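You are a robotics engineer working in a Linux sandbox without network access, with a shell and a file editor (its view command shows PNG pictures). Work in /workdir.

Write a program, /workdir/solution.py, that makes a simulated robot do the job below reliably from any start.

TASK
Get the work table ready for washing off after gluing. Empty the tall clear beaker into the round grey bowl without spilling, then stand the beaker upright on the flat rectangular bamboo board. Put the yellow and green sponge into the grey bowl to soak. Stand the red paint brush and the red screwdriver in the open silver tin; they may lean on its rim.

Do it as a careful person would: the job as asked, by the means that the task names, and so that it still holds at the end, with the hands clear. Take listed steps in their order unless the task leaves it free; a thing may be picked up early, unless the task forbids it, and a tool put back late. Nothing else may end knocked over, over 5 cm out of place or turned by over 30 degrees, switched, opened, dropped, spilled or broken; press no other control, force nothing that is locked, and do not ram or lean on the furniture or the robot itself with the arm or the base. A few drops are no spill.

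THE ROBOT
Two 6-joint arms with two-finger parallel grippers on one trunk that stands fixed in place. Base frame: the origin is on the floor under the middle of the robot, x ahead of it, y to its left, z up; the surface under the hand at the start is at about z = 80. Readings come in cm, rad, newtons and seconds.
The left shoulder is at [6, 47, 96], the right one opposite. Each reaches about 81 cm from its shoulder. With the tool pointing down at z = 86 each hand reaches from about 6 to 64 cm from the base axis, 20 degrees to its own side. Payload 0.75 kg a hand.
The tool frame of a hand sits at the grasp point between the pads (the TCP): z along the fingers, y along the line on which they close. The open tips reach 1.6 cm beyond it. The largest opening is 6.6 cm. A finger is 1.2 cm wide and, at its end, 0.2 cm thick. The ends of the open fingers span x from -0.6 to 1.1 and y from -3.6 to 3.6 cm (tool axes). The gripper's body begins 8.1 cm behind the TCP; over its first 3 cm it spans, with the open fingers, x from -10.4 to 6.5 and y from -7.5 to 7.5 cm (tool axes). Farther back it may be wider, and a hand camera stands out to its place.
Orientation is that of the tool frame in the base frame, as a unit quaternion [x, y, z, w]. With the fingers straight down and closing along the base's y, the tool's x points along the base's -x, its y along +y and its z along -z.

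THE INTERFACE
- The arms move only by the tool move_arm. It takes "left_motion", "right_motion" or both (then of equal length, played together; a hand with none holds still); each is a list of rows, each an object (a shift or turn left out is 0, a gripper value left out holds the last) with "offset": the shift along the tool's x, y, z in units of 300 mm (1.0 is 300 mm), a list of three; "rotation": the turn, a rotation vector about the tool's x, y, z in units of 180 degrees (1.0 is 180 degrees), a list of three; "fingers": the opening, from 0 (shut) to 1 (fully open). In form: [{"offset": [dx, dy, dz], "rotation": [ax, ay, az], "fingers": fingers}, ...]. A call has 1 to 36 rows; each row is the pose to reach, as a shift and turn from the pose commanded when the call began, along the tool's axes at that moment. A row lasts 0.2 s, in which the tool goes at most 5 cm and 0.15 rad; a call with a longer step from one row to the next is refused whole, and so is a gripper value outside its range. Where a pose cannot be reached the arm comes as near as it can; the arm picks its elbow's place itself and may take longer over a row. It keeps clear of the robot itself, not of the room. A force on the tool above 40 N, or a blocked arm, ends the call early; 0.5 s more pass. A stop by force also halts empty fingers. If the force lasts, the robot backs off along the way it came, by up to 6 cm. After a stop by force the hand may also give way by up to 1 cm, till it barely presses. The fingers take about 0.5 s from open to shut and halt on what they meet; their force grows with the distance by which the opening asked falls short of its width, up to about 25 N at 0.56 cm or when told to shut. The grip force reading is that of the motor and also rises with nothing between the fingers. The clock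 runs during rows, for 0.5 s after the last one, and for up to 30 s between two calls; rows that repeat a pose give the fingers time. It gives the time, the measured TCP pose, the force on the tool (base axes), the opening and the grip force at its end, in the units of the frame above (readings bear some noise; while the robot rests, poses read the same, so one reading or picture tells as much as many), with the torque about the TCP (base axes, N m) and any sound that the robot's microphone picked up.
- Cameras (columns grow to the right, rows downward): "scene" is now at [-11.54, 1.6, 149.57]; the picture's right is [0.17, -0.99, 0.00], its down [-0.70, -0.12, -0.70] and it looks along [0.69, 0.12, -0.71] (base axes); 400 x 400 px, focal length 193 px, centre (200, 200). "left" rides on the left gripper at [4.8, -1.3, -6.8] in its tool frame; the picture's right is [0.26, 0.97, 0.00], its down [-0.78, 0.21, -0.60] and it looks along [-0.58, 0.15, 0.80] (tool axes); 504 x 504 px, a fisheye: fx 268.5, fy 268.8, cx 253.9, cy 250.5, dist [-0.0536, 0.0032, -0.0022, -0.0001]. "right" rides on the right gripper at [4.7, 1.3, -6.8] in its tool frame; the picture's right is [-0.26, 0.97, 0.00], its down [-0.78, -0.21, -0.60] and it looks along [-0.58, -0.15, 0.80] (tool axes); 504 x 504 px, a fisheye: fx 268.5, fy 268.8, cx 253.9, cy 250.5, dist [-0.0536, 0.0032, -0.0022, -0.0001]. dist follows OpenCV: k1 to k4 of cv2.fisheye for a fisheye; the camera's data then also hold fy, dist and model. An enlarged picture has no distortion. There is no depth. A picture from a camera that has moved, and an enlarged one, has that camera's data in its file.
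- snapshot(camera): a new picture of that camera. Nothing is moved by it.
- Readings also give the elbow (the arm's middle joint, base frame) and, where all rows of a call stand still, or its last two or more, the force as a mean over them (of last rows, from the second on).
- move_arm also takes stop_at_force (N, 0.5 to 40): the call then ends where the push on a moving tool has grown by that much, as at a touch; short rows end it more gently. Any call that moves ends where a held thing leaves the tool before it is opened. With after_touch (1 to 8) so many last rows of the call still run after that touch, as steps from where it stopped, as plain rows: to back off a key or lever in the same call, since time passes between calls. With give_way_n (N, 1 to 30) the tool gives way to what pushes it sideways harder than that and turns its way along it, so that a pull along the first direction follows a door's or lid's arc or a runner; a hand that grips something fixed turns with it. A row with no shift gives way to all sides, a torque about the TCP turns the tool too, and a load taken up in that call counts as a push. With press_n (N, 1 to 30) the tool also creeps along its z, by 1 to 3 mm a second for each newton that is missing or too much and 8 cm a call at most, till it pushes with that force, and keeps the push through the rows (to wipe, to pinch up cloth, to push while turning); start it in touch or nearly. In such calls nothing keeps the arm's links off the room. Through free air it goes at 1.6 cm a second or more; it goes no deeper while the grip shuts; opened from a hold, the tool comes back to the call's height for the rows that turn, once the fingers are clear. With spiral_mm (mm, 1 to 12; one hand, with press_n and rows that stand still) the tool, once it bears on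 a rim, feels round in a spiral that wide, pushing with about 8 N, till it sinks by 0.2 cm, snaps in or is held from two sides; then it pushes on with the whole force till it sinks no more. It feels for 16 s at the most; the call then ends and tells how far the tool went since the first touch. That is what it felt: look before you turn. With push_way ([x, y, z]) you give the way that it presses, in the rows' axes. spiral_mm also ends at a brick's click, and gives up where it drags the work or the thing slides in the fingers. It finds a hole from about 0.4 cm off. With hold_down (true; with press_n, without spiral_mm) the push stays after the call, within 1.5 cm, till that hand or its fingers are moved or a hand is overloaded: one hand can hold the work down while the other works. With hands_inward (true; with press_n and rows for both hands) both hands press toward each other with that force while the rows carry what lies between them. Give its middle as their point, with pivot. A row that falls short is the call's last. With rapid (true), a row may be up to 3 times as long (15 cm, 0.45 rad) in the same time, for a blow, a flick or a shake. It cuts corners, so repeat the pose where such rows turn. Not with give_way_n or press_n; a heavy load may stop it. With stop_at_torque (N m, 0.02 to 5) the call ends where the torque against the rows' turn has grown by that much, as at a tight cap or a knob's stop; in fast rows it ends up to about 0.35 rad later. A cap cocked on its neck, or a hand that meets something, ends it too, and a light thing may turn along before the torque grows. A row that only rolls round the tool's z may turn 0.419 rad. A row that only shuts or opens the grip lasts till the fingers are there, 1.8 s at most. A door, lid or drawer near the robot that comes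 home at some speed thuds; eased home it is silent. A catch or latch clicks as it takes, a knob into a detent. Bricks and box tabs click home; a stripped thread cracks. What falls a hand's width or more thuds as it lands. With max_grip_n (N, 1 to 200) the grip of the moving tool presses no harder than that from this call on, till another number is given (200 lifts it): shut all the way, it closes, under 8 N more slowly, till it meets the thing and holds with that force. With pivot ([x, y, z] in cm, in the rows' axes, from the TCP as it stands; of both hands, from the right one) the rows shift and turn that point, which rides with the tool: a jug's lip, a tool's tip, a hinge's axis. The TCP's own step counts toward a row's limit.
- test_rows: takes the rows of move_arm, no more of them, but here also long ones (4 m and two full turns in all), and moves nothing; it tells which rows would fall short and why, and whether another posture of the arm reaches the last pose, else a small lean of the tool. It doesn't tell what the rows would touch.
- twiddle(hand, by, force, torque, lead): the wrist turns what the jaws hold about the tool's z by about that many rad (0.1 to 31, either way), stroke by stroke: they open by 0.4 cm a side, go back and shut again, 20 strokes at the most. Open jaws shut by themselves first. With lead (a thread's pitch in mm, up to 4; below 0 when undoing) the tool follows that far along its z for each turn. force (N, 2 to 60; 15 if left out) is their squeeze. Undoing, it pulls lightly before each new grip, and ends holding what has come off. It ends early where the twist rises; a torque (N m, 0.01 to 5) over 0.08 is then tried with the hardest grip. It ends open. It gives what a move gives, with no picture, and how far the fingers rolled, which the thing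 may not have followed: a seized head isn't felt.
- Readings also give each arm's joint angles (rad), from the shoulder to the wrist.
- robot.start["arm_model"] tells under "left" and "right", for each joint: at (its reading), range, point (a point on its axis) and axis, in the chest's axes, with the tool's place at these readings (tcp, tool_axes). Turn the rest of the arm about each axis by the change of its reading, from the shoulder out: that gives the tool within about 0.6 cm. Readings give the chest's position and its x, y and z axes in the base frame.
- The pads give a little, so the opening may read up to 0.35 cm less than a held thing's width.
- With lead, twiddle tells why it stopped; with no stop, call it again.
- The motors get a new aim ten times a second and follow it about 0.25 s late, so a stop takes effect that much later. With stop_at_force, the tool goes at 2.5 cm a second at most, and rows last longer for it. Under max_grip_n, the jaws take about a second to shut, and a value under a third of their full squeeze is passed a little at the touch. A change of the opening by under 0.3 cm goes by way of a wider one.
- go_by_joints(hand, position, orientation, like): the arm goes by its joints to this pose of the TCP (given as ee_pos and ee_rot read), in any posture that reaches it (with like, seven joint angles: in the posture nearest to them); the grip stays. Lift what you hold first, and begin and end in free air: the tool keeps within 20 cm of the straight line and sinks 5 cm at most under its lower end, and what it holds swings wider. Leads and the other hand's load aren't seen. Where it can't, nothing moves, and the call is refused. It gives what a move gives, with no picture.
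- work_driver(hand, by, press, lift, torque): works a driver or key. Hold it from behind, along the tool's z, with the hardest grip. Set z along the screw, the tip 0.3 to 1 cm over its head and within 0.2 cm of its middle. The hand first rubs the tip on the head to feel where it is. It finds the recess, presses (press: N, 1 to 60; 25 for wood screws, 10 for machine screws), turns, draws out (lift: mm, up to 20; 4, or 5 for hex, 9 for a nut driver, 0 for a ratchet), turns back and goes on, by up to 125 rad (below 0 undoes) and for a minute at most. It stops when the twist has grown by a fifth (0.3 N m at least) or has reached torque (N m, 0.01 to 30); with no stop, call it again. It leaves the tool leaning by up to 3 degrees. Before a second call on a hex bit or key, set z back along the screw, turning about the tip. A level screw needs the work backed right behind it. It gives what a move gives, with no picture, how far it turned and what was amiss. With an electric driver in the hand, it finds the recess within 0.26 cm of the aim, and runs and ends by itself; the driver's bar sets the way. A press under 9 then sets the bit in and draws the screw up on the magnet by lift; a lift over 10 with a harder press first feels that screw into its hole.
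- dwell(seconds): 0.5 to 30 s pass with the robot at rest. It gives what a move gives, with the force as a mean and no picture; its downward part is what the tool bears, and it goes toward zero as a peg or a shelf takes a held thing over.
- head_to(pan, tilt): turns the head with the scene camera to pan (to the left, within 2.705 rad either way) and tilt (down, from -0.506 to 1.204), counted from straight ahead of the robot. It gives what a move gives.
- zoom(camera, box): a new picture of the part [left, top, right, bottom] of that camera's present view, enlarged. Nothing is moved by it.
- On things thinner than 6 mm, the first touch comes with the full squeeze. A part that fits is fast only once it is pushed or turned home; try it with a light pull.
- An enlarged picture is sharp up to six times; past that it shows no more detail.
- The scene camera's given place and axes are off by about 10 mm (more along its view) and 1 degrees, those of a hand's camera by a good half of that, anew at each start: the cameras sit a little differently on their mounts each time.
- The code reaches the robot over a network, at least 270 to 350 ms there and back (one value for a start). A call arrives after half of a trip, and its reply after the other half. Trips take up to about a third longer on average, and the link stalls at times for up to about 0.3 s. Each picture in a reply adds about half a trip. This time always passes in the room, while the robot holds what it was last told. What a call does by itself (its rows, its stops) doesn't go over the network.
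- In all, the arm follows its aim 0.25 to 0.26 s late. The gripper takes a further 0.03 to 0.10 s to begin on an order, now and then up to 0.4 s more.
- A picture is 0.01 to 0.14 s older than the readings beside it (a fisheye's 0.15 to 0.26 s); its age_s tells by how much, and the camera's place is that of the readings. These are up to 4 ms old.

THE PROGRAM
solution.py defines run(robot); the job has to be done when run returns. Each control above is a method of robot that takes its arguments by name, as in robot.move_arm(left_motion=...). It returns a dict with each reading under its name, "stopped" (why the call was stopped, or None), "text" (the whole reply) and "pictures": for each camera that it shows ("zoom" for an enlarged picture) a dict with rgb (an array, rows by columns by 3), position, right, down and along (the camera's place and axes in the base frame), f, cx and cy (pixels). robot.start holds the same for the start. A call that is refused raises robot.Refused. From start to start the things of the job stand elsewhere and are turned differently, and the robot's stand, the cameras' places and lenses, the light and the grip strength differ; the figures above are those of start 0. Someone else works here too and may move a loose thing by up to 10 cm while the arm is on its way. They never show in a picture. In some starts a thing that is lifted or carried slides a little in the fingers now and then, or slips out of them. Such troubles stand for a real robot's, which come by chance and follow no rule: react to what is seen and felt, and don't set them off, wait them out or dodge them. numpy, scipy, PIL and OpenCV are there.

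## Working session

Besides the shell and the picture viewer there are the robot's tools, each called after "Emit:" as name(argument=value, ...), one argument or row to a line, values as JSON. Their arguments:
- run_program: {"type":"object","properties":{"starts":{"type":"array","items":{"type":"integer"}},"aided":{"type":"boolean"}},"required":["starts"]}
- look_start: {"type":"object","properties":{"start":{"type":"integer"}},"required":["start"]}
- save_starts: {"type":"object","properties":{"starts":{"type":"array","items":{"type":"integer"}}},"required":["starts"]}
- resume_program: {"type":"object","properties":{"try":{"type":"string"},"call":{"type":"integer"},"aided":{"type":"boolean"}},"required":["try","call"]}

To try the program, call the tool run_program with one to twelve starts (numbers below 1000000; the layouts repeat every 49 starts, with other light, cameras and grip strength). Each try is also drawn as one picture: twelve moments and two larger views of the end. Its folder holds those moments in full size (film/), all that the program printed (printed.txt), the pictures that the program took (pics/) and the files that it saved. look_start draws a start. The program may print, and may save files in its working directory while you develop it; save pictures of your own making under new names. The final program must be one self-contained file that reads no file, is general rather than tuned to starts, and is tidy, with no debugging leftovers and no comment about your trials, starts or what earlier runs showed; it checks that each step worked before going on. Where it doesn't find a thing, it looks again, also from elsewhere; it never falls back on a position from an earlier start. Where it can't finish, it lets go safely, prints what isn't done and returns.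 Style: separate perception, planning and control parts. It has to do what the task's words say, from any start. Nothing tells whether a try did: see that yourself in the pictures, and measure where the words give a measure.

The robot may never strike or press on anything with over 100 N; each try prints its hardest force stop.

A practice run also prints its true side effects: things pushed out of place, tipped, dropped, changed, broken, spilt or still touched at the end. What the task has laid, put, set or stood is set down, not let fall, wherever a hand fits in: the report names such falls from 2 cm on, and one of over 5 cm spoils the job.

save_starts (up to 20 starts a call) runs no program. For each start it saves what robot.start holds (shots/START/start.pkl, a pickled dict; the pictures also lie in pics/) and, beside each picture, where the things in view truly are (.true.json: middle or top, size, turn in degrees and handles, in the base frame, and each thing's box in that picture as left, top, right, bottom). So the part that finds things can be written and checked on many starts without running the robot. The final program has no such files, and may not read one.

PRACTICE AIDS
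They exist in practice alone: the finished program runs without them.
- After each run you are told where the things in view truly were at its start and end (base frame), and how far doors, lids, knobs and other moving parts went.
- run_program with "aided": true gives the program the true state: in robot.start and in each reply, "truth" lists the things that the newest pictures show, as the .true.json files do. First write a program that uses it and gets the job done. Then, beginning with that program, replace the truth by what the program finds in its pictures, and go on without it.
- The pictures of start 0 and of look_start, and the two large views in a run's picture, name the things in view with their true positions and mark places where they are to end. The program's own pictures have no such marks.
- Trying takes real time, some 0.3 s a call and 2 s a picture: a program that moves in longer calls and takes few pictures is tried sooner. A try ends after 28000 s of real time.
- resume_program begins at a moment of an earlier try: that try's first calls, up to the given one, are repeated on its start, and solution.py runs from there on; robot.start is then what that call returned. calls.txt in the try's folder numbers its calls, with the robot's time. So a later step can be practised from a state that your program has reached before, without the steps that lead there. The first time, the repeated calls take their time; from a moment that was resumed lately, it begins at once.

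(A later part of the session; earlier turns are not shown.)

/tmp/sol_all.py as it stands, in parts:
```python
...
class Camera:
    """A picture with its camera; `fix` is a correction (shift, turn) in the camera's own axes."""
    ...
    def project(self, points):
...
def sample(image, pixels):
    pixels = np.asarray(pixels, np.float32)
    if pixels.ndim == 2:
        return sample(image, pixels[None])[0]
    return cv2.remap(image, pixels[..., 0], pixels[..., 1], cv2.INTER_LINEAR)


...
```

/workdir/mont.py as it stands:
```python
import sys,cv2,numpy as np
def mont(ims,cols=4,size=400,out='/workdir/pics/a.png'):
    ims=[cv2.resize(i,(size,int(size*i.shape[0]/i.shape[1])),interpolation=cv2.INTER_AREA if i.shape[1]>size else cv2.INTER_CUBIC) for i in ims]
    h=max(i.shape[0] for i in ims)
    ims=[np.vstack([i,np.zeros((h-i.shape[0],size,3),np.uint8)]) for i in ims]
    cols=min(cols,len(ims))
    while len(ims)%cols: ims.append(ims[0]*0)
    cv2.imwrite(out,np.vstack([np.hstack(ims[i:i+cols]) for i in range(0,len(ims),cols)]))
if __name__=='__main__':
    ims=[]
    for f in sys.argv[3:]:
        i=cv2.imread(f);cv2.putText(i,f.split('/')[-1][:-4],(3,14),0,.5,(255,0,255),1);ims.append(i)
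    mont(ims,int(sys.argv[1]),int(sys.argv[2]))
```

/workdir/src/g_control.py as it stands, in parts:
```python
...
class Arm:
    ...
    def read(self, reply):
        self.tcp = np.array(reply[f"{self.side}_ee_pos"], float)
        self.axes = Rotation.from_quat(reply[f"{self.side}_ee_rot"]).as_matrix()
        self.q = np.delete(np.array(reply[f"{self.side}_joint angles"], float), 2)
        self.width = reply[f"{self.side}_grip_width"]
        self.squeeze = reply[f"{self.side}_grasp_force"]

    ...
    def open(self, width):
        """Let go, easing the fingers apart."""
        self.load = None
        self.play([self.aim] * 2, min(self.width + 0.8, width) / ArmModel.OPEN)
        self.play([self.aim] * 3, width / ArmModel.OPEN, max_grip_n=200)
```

View /workdir/pics/a.png

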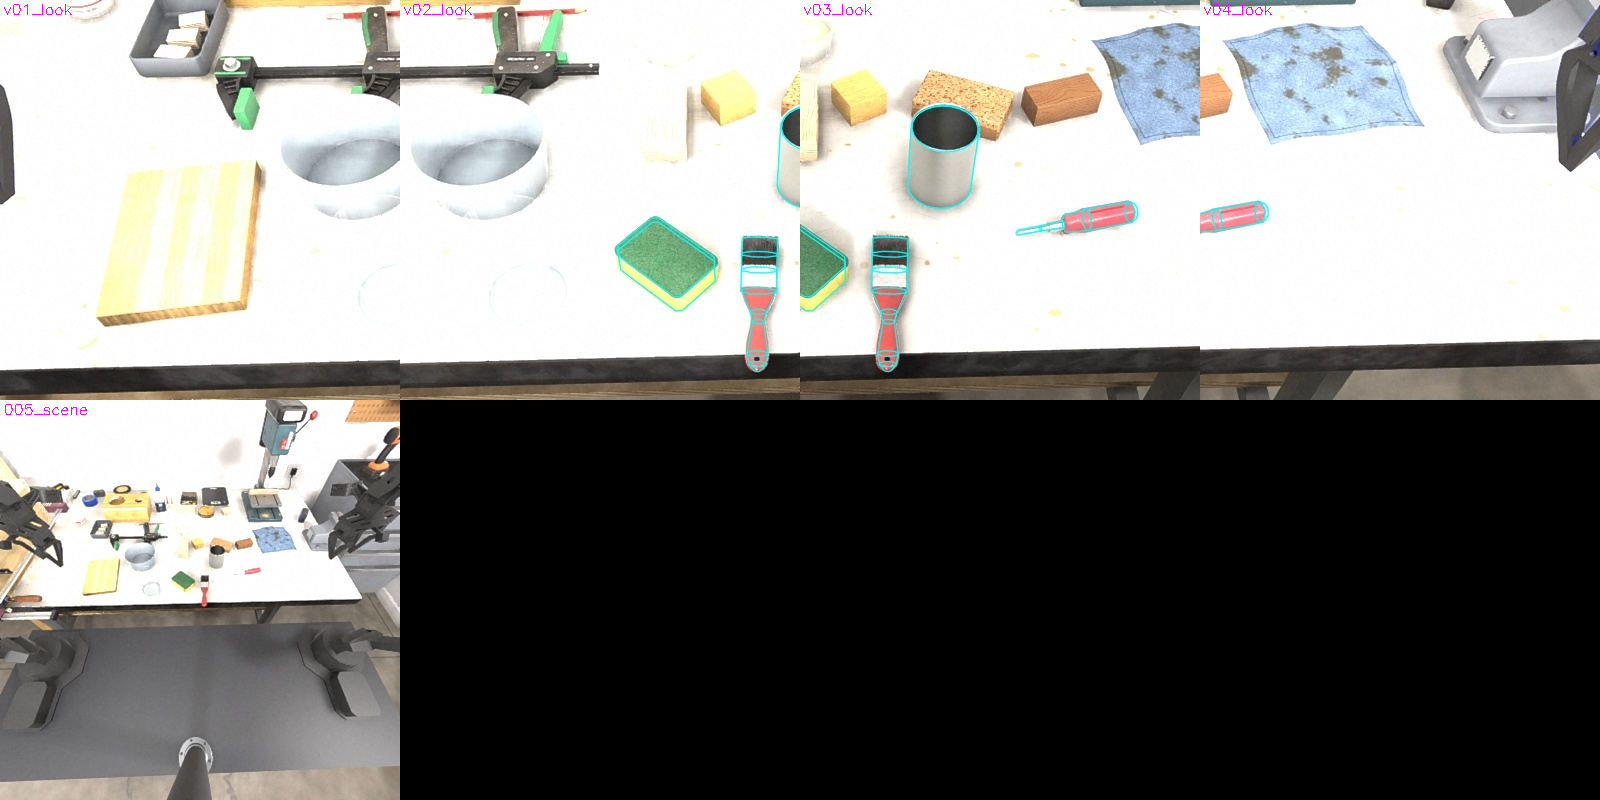

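```bash
cd /workdir && ls runs/029_start312/pics | head -30; head -30 runs/029_start312/calls.txt | cut -c1-150; python3 - <<'EOF'
import glob,cv2,numpy as np,os,re
seen=set()
for d in sorted(glob.glob('runs/0[12]*_start*')):
    s=d.split('start')[1]
    f=d+'/v02_look.jpg'
    if s in seen or not os.path.exists(f): continue
    seen.add(s)
    im=cv2.imread(f)
    print(s, np.percentile(im.min(2),[50,90]), end=' | ')
EOF
```

```text
000_left.json
000_left.png
000_right.json
000_right.png
000_scene.json
000_scene.png
005_scene.json
005_scene.png
006_zoom.json
006_zoom.png
007_zoom.json
007_zoom.png
008_zoom.json
008_zoom.png
009_zoom.json
009_zoom.png
010_zoom.json
010_zoom.png
011_zoom.json
011_zoom.png
012_zoom.json
012_zoom.png
013_zoom.json
013_zoom.png
015_zoom.json
015_zoom.png
016_zoom.json
016_zoom.png
017_zoom.json
017_zoom.png
1 1.5 s go_by_joints
2 4.2 s go_by_joints
3 5.8 s head_to
4 6.1 s snapshot
5 6.6 s zoom
6 7.2 s zoom
7 7.8 s zoom
8 8.3 s zoom
9 8.9 s zoom
10 9.4 s zoom
11 10.9 s zoom
12 11.5 s zoom
13 12.1 s zoom
14 12.6 s zoom
15 14.1 s zoom
16 14.6 s zoom
17 15.1 s zoom
18 15.7 s zoom
19 18.3 s head_to
20 18.6 s snapshot
21 19.2 s zoom
22 19.8 s zoom
23 20.4 s zoom
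24 20.9 s zoom
25 21.4 s zoom
26 22.0 s zoom
27 24.7 s head_to
28 25.1 s snapshot
29 25.7 s zoom
30 26.2 s zoom
0 [155. 213.] | 12 [153. 211.] | 38 [144. 198.] | 14 [138. 203.] | 28 [151. 202.] | 34 [123. 197.] | 46 [146. 207.] | 20 [134. 198.] | 31 [130. 196.] | 11 [164. 220.] | 198 [148. 198.] | 211 [147. 210.] | 232 [157. 206.] | 233 [138. 188.] | 235 [128. 206.] | 241 [169. 226.] | 242 [156. 220.] | 244 [136. 203.] | 248 [148. 202.] | 249 [143. 198.] | 250 [157. 204.] | 251 [141. 196.] | 252 [169. 218.] | 253 [123. 169.] | 254 [151. 207.] | 255 [166. 218.] | 258 [133. 197.] | 281 [150. 191.] | 294 [148. 191.] | 295 [155. 204.] | 305 [150. 198.] | 306 [122. 172.] | 308 [130. 193.] | 310 [148. 203.] | 311 [141. 182.] | 312 [253. 255.] | 313 [153. 202.] | 314 [144. 230.] | 315 [169. 211.] | 316 [150. 199.] | 
```

Emit:
save_starts(
  starts=[312],
)

```text
shots/312: start.pkl, pics/000_scene.true.json, pics/000_right.true.json, pics/000_left.true.json
```

```bash
cd /workdir && cat runs/029_start312/pics/008_zoom.json; echo; cat runs/029_start312/pics/000_scene.json; python3 mont.py 3 504 runs/029_start312/pics/000_{scene,left,right}.png runs/029_start312/pics/005_scene.png runs/029_start312/pics/021_scene.png runs/029_start313/pics/005_scene.png; python3 - <<'EOF'
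import glob,cv2,numpy as np
for d in sorted(glob.glob('shots/*'),key=lambda d:int(d.split('/')[1])):
    o=[]
    for c in ('scene','left','right'):
        im=cv2.imread(f'{d}/pics/000_{c}.png')
        o.append('%d/%d/%.2f'%(im.mean(),np.percentile(im.min(2),90),(im.min(2)>248).mean()))
    print(d[6:],*o,end='  |  ')
EOF
```

```text
{"position": [-12.93, -0.01, 148.0], "right": [-0.0013, -1.0, 0.0], "down": [-0.8424, 0.0011, -0.5389], "along": [0.5389, -0.0007, -0.8424], "f": 814.5, "cx": 608.7, "cy": 343.5, "age_s": 0.043}
{"position": [-11.22, 1.65, 150.59], "right": [0.1719, -0.9851, 0.0], "down": [-0.6391, -0.1115, -0.761], "along": [0.7496, 0.1308, -0.6488], "f": 187.3, "cx": 200.0, "cy": 200.0, "age_s": 0.041}0 133/230/0.00 101/192/0.00 112/226/0.00  |  1 131/221/0.00 100/188/0.00 103/204/0.00  |  2 133/254/0.12 86/182/0.00 114/235/0.05  |  3 132/227/0.00 116/238/0.00 120/253/0.13  |  4 130/219/0.00 100/201/0.00 111/230/0.00  |  5 135/242/0.03 110/201/0.00 92/169/0.00  |  6 146/243/0.03 101/200/0.00 100/205/0.00  |  7 123/210/0.00 109/210/0.00 105/203/0.00  |  8 110/210/0.00 106/207/0.00 111/244/0.08  |  9 155/254/0.21 116/220/0.00 118/215/0.00  |  10 134/216/0.00 107/201/0.00 128/245/0.07  |  11 127/218/0.00 105/198/0.00 112/191/0.00  |  12 116/212/0.00 106/210/0.00 97/212/0.00  |  13 127/214/0.00 95/197/0.00 102/218/0.00  |  14 110/201/0.00 115/228/0.03 96/208/0.00  |  15 134/235/0.00 103/216/0.00 103/217/0.00  |  16 144/252/0.14 97/194/0.00 97/197/0.00  |  17 131/228/0.00 105/205/0.00 116/234/0.03  |  18 121/223/0.02 112/226/0.00 111/232/0.03  |  19 123/229/0.01 106/218/0.00 88/181/0.00  |  20 124/211/0.00 110/232/0.01 107/215/0.01  |  21 114/200/0.00 83/169/0.00 97/187/0.00  |  22 117/209/0.00 104/208/0.00 105/211/0.00  |  23 115/208/0.00 102/206/0.00 111/229/0.04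  |  24 113/210/0.00 100/198/0.00 91/192/0.00  |  25 149/253/0.16 110/192/0.00 114/225/0.00  |  26 105/198/0.00 101/199/0.00 103/213/0.00  |  27 126/220/0.00 106/215/0.00 99/184/0.00  |  28 110/200/0.00 89/189/0.00 76/156/0.00  |  29 133/221/0.00 79/159/0.00 110/189/0.00  |  30 154/253/0.19 106/191/0.00 96/190/0.00  |  31 116/211/0.00 125/248/0.10 102/219/0.00  |  32 126/221/0.00 120/221/0.00 111/221/0.00  |  33 121/224/0.00 125/252/0.12 98/200/0.00  |  34 123/220/0.00 91/202/0.00 82/176/0.00  |  35 117/195/0.00 93/170/0.00 98/194/0.00  |  36 115/208/0.00 114/221/0.01 92/189/0.00  |  37 125/224/0.00 112/212/0.00 109/208/0.00  |  38 111/208/0.00 98/198/0.00 115/221/0.00  |  39 113/208/0.00 93/195/0.00 95/217/0.00  |  40 131/225/0.00 114/217/0.00 104/217/0.00  |  41 151/255/0.25 109/204/0.00 104/203/0.00  |  42 126/228/0.00 110/226/0.00 120/229/0.00  |  43 122/216/0.00 102/189/0.00 107/216/0.00  |  44 122/220/0.00 99/199/0.00 97/202/0.00  |  45 112/211/0.00 110/219/0.00 92/180/0.00  |  46 140/238/0.00 109/218/0.00 102/213/0.00  |  47 116/204/0.00 109/203/0.00 108/213/0.00  |  48 139/243/0.02 116/230/0.00 103/213/0.00  |  312 174/255/0.40 108/209/0.00 88/177/0.00  |  [ WARN:0@0.032] global loadsave.cpp:275 findDecoder imread_('runs/029_start312/pics/021_scene.png'): can't open/read file: check file path/integrity
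Traceback (most recent call last):
  File "/workdir/mont.py", line 13, in <module>
    mont(ims,int(sys.argv[1]),int(sys.argv[2]))
    ~~~~^^^^^^^^^^^^^^^^^^^^^^^^^^^^^^^^^^^^^^^
  File "/workdir/mont.py", line 3, in mont
    ims=[cv2.resize(i,(size,int(size*i.shape[0]/i.shape[1])),interpolation=cv2.INTER_AREA if i.shape[1]>size else cv2.INTER_CUBIC) for i in ims]
                                     ^^^^^^^
AttributeError: 'NoneType' object has no attribute 'shape'
```

View /workdir/pics/a.png

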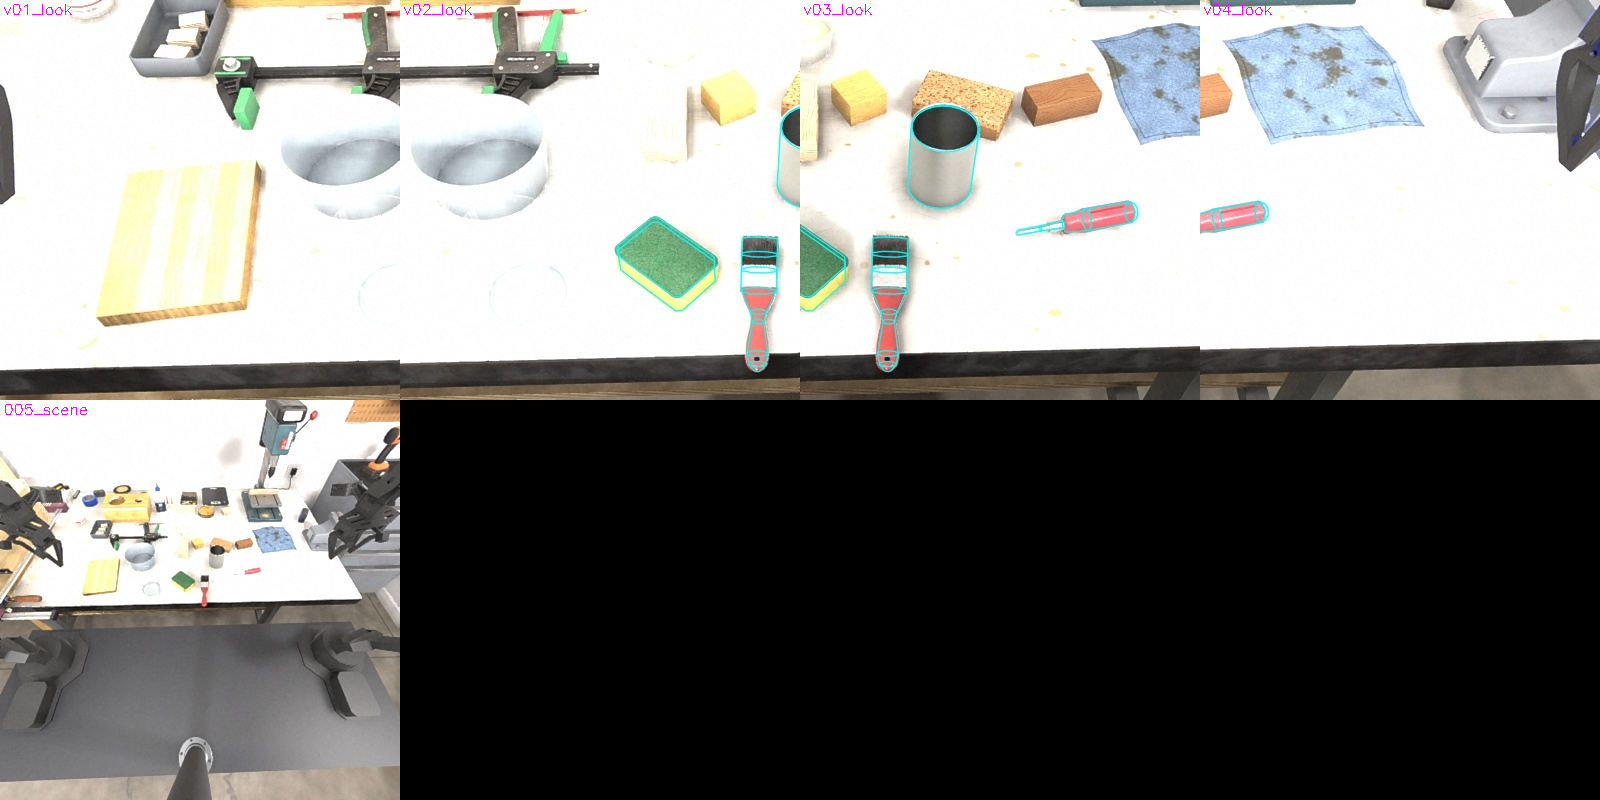

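```bash
cd /workdir && python3 - <<'EOF'
import cv2,numpy as np
ims=[]
for s in (2,9,16,25,30,41,312,46):
    im=cv2.imread(f'shots/{s}/pics/000_scene.png'); cv2.putText(im,str(s),(5,390),0,0.7,(255,0,255),2); ims.append(im)
cv2.imwrite('pics/a.png',np.vstack([np.hstack(ims[:4]),np.hstack(ims[4:])]))
EOF
ls runs/029_start312/pics/*scene.png | head -5; ls dev runs | tr '\n' ' '
```

```text
runs/029_start312/pics/000_scene.png
runs/029_start312/pics/005_scene.png
runs/029_start312/pics/023_scene.png
runs/029_start312/pics/032_scene.png
runs/029_start312/pics/041_scene.png
dev: arm2.py base.py cal.py data.py dry_sponge.py e1.py e2.py e3.py e4.py e5.py e6.py exp_anchor.py exp_drag.py exp_shape.py exp_slip.py exp_sponge.py handerr.py joint.py kin.py lib.py only_sponge.py only_tools.py seq.py sub.py t1.py t10.py t11.py t2.py t3.py t4.py t5.py t6.py t7.py t8.py t9.py trace.py vis.py  runs: 004_start0 005_start0 006_start0 007_start0 007_start1 007_start34 008_start50 008_start53 009_start54 009_start59 010_start101 010_start107 010_start110 010_start116 010_start119 010_start121 010_start131 010_start135 010_start137 010_start143 010_start144 010_start146 011_start0 012_start0 012_start12 012_start38 013_start0 013_start12 013_start38 014_start0 015_start0 016_start0 016_start12 016_start14 016_start28 016_start34 016_start46 017_start34 018_start34 019_start14 019_start20 019_start28 019_start31 019_start34 019_start46 020_start14 020_start34 021_start11 021_start14 021_start28 021_start34 021_start38 021_start46 022_start14 023_start198 023_start211 023_start232 023_start233 023_start235 023_start241 023_start242 023_start244 024_start242 025_start242 026_start242 027_start46 028_start248 028_start249 028_start250 028_start251 028_start252 028_start253 028_start254 028_start255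 028_start258 028_start281 029_start294 029_start295 029_start305 029_start306 029_start308 029_start310 029_start311 029_start312 029_start313 029_start314 029_start315 029_start316 
```

View /workdir/pics/a.png

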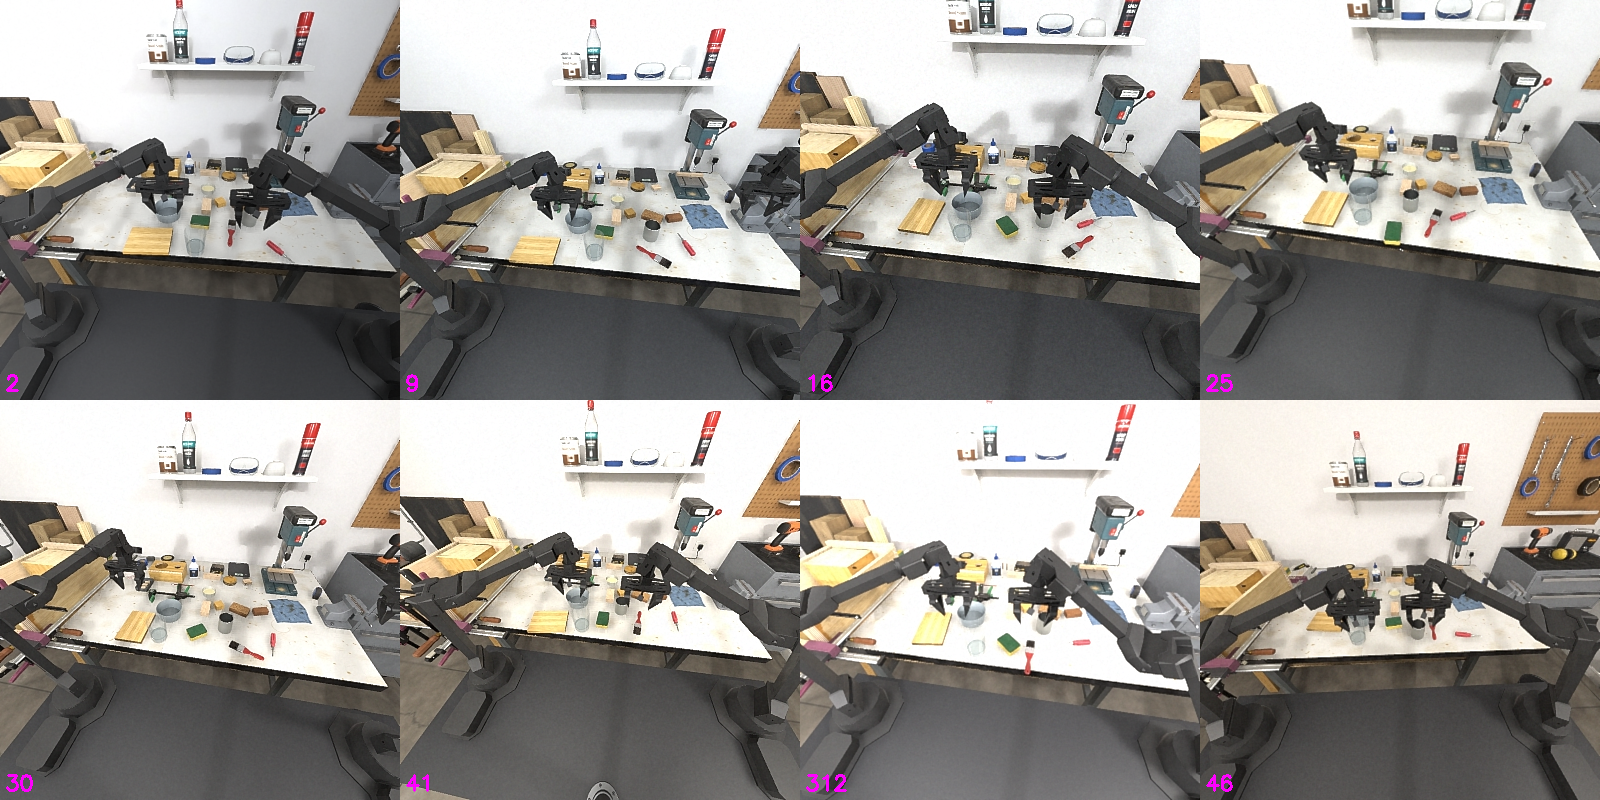

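Emit:
save_starts(
  starts=[1000,1001,1002,1003,1004,1005,1006,1007,1008,1009,1010,1011,1012,1013,1014,1015,1016,1017,1018,1019],
)

```text
shots/1000: start.pkl, pics/000_scene.true.json, pics/000_right.true.json, pics/000_left.true.json
shots/1001: start.pkl, pics/000_scene.true.json, pics/000_right.true.json, pics/000_left.true.json
shots/1002: start.pkl, pics/000_scene.true.json, pics/000_right.true.json, pics/000_left.true.json
shots/1003: start.pkl, pics/000_scene.true.json, pics/000_right.true.json, pics/000_left.true.json
shots/1004: start.pkl, pics/000_scene.true.json, pics/000_right.true.json, pics/000_left.true.json
shots/1005: start.pkl, pics/000_scene.true.json, pics/000_right.true.json, pics/000_left.true.json
shots/1006: start.pkl, pics/000_scene.true.json, pics/000_right.true.json, pics/000_left.true.json
shots/1007: start.pkl, pics/000_scene.true.json, pics/000_right.true.json, pics/000_left.true.json
shots/1008: start.pkl, pics/000_scene.true.json, pics/000_right.true.json, pics/000_left.true.json
shots/1009: start.pkl, pics/000_scene.true.json, pics/000_right.true.json, pics/000_left.true.json
shots/1010: start.pkl, pics/000_scene.true.json, pics/000_right.true.json, pics/000_left.true.json
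shots/1011: start.pkl, pics/000_scene.true.json, pics/000_right.true.json, pics/000_left.true.json
shots/1012: start.pkl, pics/000_scene.true.json, pics/000_right.true.json, pics/000_left.true.json
shots/1013: start.pkl, pics/000_scene.true.json, pics/000_right.true.json, pics/000_left.true.json
shots/1014: start.pkl, pics/000_scene.true.json, pics/000_right.true.json, pics/000_left.true.json
shots/1015: start.pkl, pics/000_scene.true.json, pics/000_right.true.json, pics/000_left.true.json
shots/1016: start.pkl, pics/000_scene.true.json, pics/000_right.true.json, pics/000_left.true.json
shots/1017: start.pkl, pics/000_scene.true.json, pics/000_right.true.json, pics/000_left.true.json
shots/1018: start.pkl, pics/000_scene.true.json, pics/000_right.true.json, pics/000_left.true.json
shots/1019: start.pkl, pics/000_scene.true.json, pics/000_right.true.json, pics/000_left.true.json
```

Emit:
save_starts(
  starts=[1020,1021,1022,1023,1024,1025,1026,1027,1028,1029,1030,1031,1032,1033,1034,1035,1036,1037,1038,1039],
)

```text
shots/1020: start.pkl, pics/000_scene.true.json, pics/000_right.true.json, pics/000_left.true.json
shots/1021: start.pkl, pics/000_scene.true.json, pics/000_right.true.json, pics/000_left.true.json
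shots/1022: start.pkl, pics/000_scene.true.json, pics/000_right.true.json, pics/000_left.true.json
shots/1023: start.pkl, pics/000_scene.true.json, pics/000_right.true.json, pics/000_left.true.json
shots/1024: start.pkl, pics/000_scene.true.json, pics/000_right.true.json, pics/000_left.true.json
shots/1025: start.pkl, pics/000_scene.true.json, pics/000_right.true.json, pics/000_left.true.json
shots/1026: start.pkl, pics/000_scene.true.json, pics/000_right.true.json, pics/000_left.true.json
shots/1027: start.pkl, pics/000_scene.true.json, pics/000_right.true.json, pics/000_left.true.json
shots/1028: start.pkl, pics/000_scene.true.json, pics/000_right.true.json, pics/000_left.true.json
shots/1029: start.pkl, pics/000_scene.true.json, pics/000_right.true.json, pics/000_left.true.json
shots/1030: start.pkl, pics/000_scene.true.json, pics/000_right.true.json, pics/000_left.true.json
shots/1031: start.pkl, pics/000_scene.true.json, pics/000_right.true.json, pics/000_left.true.json
shots/1032: start.pkl, pics/000_scene.true.json, pics/000_right.true.json, pics/000_left.true.json
shots/1033: start.pkl, pics/000_scene.true.json, pics/000_right.true.json, pics/000_left.true.json
shots/1034: start.pkl, pics/000_scene.true.json, pics/000_right.true.json, pics/000_left.true.json
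shots/1035: start.pkl, pics/000_scene.true.json, pics/000_right.true.json, pics/000_left.true.json
shots/1036: start.pkl, pics/000_scene.true.json, pics/000_right.true.json, pics/000_left.true.json
shots/1037: start.pkl, pics/000_scene.true.json, pics/000_right.true.json, pics/000_left.true.json
shots/1038: start.pkl, pics/000_scene.true.json, pics/000_right.true.json, pics/000_left.true.json
shots/1039: start.pkl, pics/000_scene.true.json, pics/000_right.true.json, pics/000_left.true.json
```

Emit:
save_starts(
  starts=[1040,1041,1042,1043,1044,1045,1046,1047,1048,1049,1050,1051,1052,1053,1054,1055,1056,1057,1058,1059],
)

```text
shots/1040: start.pkl, pics/000_scene.true.json, pics/000_right.true.json, pics/000_left.true.json
shots/1041: start.pkl, pics/000_scene.true.json, pics/000_right.true.json, pics/000_left.true.json
shots/1042: start.pkl, pics/000_scene.true.json, pics/000_right.true.json, pics/000_left.true.json
shots/1043: start.pkl, pics/000_scene.true.json, pics/000_right.true.json, pics/000_left.true.json
shots/1044: start.pkl, pics/000_scene.true.json, pics/000_right.true.json, pics/000_left.true.json
shots/1045: start.pkl, pics/000_scene.true.json, pics/000_right.true.json, pics/000_left.true.json
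shots/1046: start.pkl, pics/000_scene.true.json, pics/000_right.true.json, pics/000_left.true.json
shots/1047: start.pkl, pics/000_scene.true.json, pics/000_right.true.json, pics/000_left.true.json
shots/1048: start.pkl, pics/000_scene.true.json, pics/000_right.true.json, pics/000_left.true.json
shots/1049: start.pkl, pics/000_scene.true.json, pics/000_right.true.json, pics/000_left.true.json
shots/1050: start.pkl, pics/000_scene.true.json, pics/000_right.true.json, pics/000_left.true.json
shots/1051: start.pkl, pics/000_scene.true.json, pics/000_right.true.json, pics/000_left.true.json
shots/1052: start.pkl, pics/000_scene.true.json, pics/000_right.true.json, pics/000_left.true.json
shots/1053: start.pkl, pics/000_scene.true.json, pics/000_right.true.json, pics/000_left.true.json
shots/1054: start.pkl, pics/000_scene.true.json, pics/000_right.true.json, pics/000_left.true.json
shots/1055: start.pkl, pics/000_scene.true.json, pics/000_right.true.json, pics/000_left.true.json
shots/1056: start.pkl, pics/000_scene.true.json, pics/000_right.true.json, pics/000_left.true.json
shots/1057: start.pkl, pics/000_scene.true.json, pics/000_right.true.json, pics/000_left.true.json
shots/1058: start.pkl, pics/000_scene.true.json, pics/000_right.true.json, pics/000_left.true.json
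shots/1059: start.pkl, pics/000_scene.true.json, pics/000_right.true.json, pics/000_left.true.json
```

Emit:
save_starts(
  starts=[1060,1061,1062,1063,1064,1065,1066,1067,1068,1069,1070,1071,1072,1073,1074,1075,1076,1077,1078,1079],
)

```text
shots/1060: start.pkl, pics/000_scene.true.json, pics/000_right.true.json, pics/000_left.true.json
shots/1061: start.pkl, pics/000_scene.true.json, pics/000_right.true.json, pics/000_left.true.json
shots/1062: start.pkl, pics/000_scene.true.json, pics/000_right.true.json, pics/000_left.true.json
shots/1063: start.pkl, pics/000_scene.true.json, pics/000_right.true.json, pics/000_left.true.json
shots/1064: start.pkl, pics/000_scene.true.json, pics/000_right.true.json, pics/000_left.true.json
shots/1065: start.pkl, pics/000_scene.true.json, pics/000_right.true.json, pics/000_left.true.json
shots/1066: start.pkl, pics/000_scene.true.json, pics/000_right.true.json, pics/000_left.true.json
shots/1067: start.pkl, pics/000_scene.true.json, pics/000_right.true.json, pics/000_left.true.json
shots/1068: start.pkl, pics/000_scene.true.json, pics/000_right.true.json, pics/000_left.true.json
shots/1069: start.pkl, pics/000_scene.true.json, pics/000_right.true.json, pics/000_left.true.json
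shots/1070: start.pkl, pics/000_scene.true.json, pics/000_right.true.json, pics/000_left.true.json
shots/1071: start.pkl, pics/000_scene.true.json, pics/000_right.true.json, pics/000_left.true.json
shots/1072: start.pkl, pics/000_scene.true.json, pics/000_right.true.json, pics/000_left.true.json
shots/1073: start.pkl, pics/000_scene.true.json, pics/000_right.true.json, pics/000_left.true.json
shots/1074: start.pkl, pics/000_scene.true.json, pics/000_right.true.json, pics/000_left.true.json
shots/1075: start.pkl, pics/000_scene.true.json, pics/000_right.true.json, pics/000_left.true.json
shots/1076: start.pkl, pics/000_scene.true.json, pics/000_right.true.json, pics/000_left.true.json
shots/1077: start.pkl, pics/000_scene.true.json, pics/000_right.true.json, pics/000_left.true.json
shots/1078: start.pkl, pics/000_scene.true.json, pics/000_right.true.json, pics/000_left.true.json
shots/1079: start.pkl, pics/000_scene.true.json, pics/000_right.true.json, pics/000_left.true.json
```

Emit:
save_starts(
  starts=[1080,1081,1082,1083,1084,1085,1086,1087,1088,1089,1090,1091,1092,1093,1094,1095,1096,1097,1098,1099],
)

```text
shots/1080: start.pkl, pics/000_scene.true.json, pics/000_right.true.json, pics/000_left.true.json
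shots/1081: start.pkl, pics/000_scene.true.json, pics/000_right.true.json, pics/000_left.true.json
shots/1082: start.pkl, pics/000_scene.true.json, pics/000_right.true.json, pics/000_left.true.json
shots/1083: start.pkl, pics/000_scene.true.json, pics/000_right.true.json, pics/000_left.true.json
shots/1084: start.pkl, pics/000_scene.true.json, pics/000_right.true.json, pics/000_left.true.json
shots/1085: start.pkl, pics/000_scene.true.json, pics/000_right.true.json, pics/000_left.true.json
shots/1086: start.pkl, pics/000_scene.true.json, pics/000_right.true.json, pics/000_left.true.json
start 1087: the simulator could not run this start; take another
shots/1088: start.pkl, pics/000_scene.true.json, pics/000_right.true.json, pics/000_left.true.json
shots/1089: start.pkl, pics/000_scene.true.json, pics/000_right.true.json, pics/000_left.true.json
shots/1090: start.pkl, pics/000_scene.true.json, pics/000_right.true.json, pics/000_left.true.json
shots/1091: start.pkl, pics/000_scene.true.json, pics/000_right.true.json, pics/000_left.true.json
shots/1092: start.pkl, pics/000_scene.true.json, pics/000_right.true.json, pics/000_left.true.json
shots/1093: start.pkl, pics/000_scene.true.json, pics/000_right.true.json, pics/000_left.true.json
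shots/1094: start.pkl, pics/000_scene.true.json, pics/000_right.true.json, pics/000_left.true.json
shots/1095: start.pkl, pics/000_scene.true.json, pics/000_right.true.json, pics/000_left.true.json
shots/1096: start.pkl, pics/000_scene.true.json, pics/000_right.true.json, pics/000_left.true.json
shots/1097: start.pkl, pics/000_scene.true.json, pics/000_right.true.json, pics/000_left.true.json
shots/1098: start.pkl, pics/000_scene.true.json, pics/000_right.true.json, pics/000_left.true.json
shots/1099: start.pkl, pics/000_scene.true.json, pics/000_right.true.json, pics/000_left.true.json
```

```bash
cd /workdir && cat > dev/expo.py <<'EOF'
import glob,cv2,numpy as np,pickle,sys
sys.path.insert(0,'/workdir/dev')
src=''.join(open(f).read() for f in sorted(glob.glob('/workdir/src/*.py'))); exec(src)
rows=[]
for d in glob.glob('shots/*'):
    st=pickle.load(open(d+'/start.pkl','rb')); c=Camera(st['pictures']['scene'])
    P=np.array([(x,y,80.) for x in range(38,58,1) for y in range(-30,45,1)])
    v=sample(c.rgb,c.project(P)).astype(float)
    v=v[v.min(1)>np.percentile(v.min(1),50)]
    o=[]
    for h in ('left','right'):
        im=st['pictures'][h]['rgb'][150:350,150:350]; o.append(np.percentile(im.max(2),75))
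    rows.append((np.median(v.max(1)),int(d[6:]),np.median(v,0),o))
rows.sort(key=lambda r:-r[0])
print(len(rows)); 
for r in rows[:16]+rows[-6:]: print(r)
print(np.percentile([r[0] for r in rows],[1,10,50,90,99]))
h=sorted([(x,r[1],i) for r in rows for i,x in enumerate(r[3])]); print([(int(a),b,c) for a,b,c in h[-16:]+h[:4]])
EOF
python3 dev/expo.py | sed 's/np.float64//g'
```

```text
149
((255.0), 312, array([255., 255., 255.]), [(213.0), (182.0)])
((255.0), 1098, array([254., 254., 253.]), [(167.0), (237.0)])
((254.0), 1016, array([254. , 250.5, 234. ]), [(252.0), (254.0)])
((254.0), 1060, array([254., 248., 240.]), [(212.0), (244.0)])
((253.0), 41, array([253., 248., 232.]), [(213.0), (211.0)])
((246.0), 1013, array([246., 245., 239.]), [(241.0), (229.0)])
((246.0), 1014, array([246., 233., 218.]), [(206.0), (222.0)])
((243.0), 1070, array([243., 231., 213.]), [(181.0), (206.0)])
((243.0), 25, array([243., 243., 233.]), [(217.0), (246.0)])
((241.0), 1032, array([241., 219., 194.]), [(181.0), (217.0)])
((240.0), 1000, array([240. , 232. , 216.5]), [(216.0), (243.0)])
((240.0), 1003, array([240., 234., 216.]), [(236.0), (221.0)])
((238.0), 1027, array([237., 238., 236.]), [(189.0), (229.0)])
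((238.0), 30, array([238., 232., 221.]), [(192.0), (205.0)])
((237.0), 46, array([237., 228., 213.]), [(225.0), (225.0)])
((232.0), 1080, array([232., 214., 194.]), [(226.0), (222.0)])
((187.0), 39, array([185., 186., 186.]), [(176.0), (225.0)])
((187.0), 24, array([186., 186., 179.]), [(184.0), (202.0)])
((187.0), 1023, array([186., 186., 178.]), [(190.0), (207.0)])
((184.0), 1050, array([184., 181., 179.]), [(187.0), (211.0)])
((182.0), 1025, array([182. , 180. , 172.5]), [(185.0), (225.0)])
((176.0), 1045, array([176., 176., 170.]), [(202.0), (195.0)])
[182.96 191.   208.   233.   254.52]
[(247, 1041, 1), (248, 1048, 1), (249, 1042, 1), (250, 1076, 1), (251, 23, 1), (252, 1016, 0), (252, 1031, 1), (252, 1040, 1), (252, 1096, 0), (254, 15, 1), (254, 1016, 1), (255, 2, 1), (255, 3, 1), (255, 14, 0), (255, 1007, 1), (255, 1071, 0), (158, 28, 1), (165, 1057, 0), (167, 1005, 0), (167, 1098, 0)]
```

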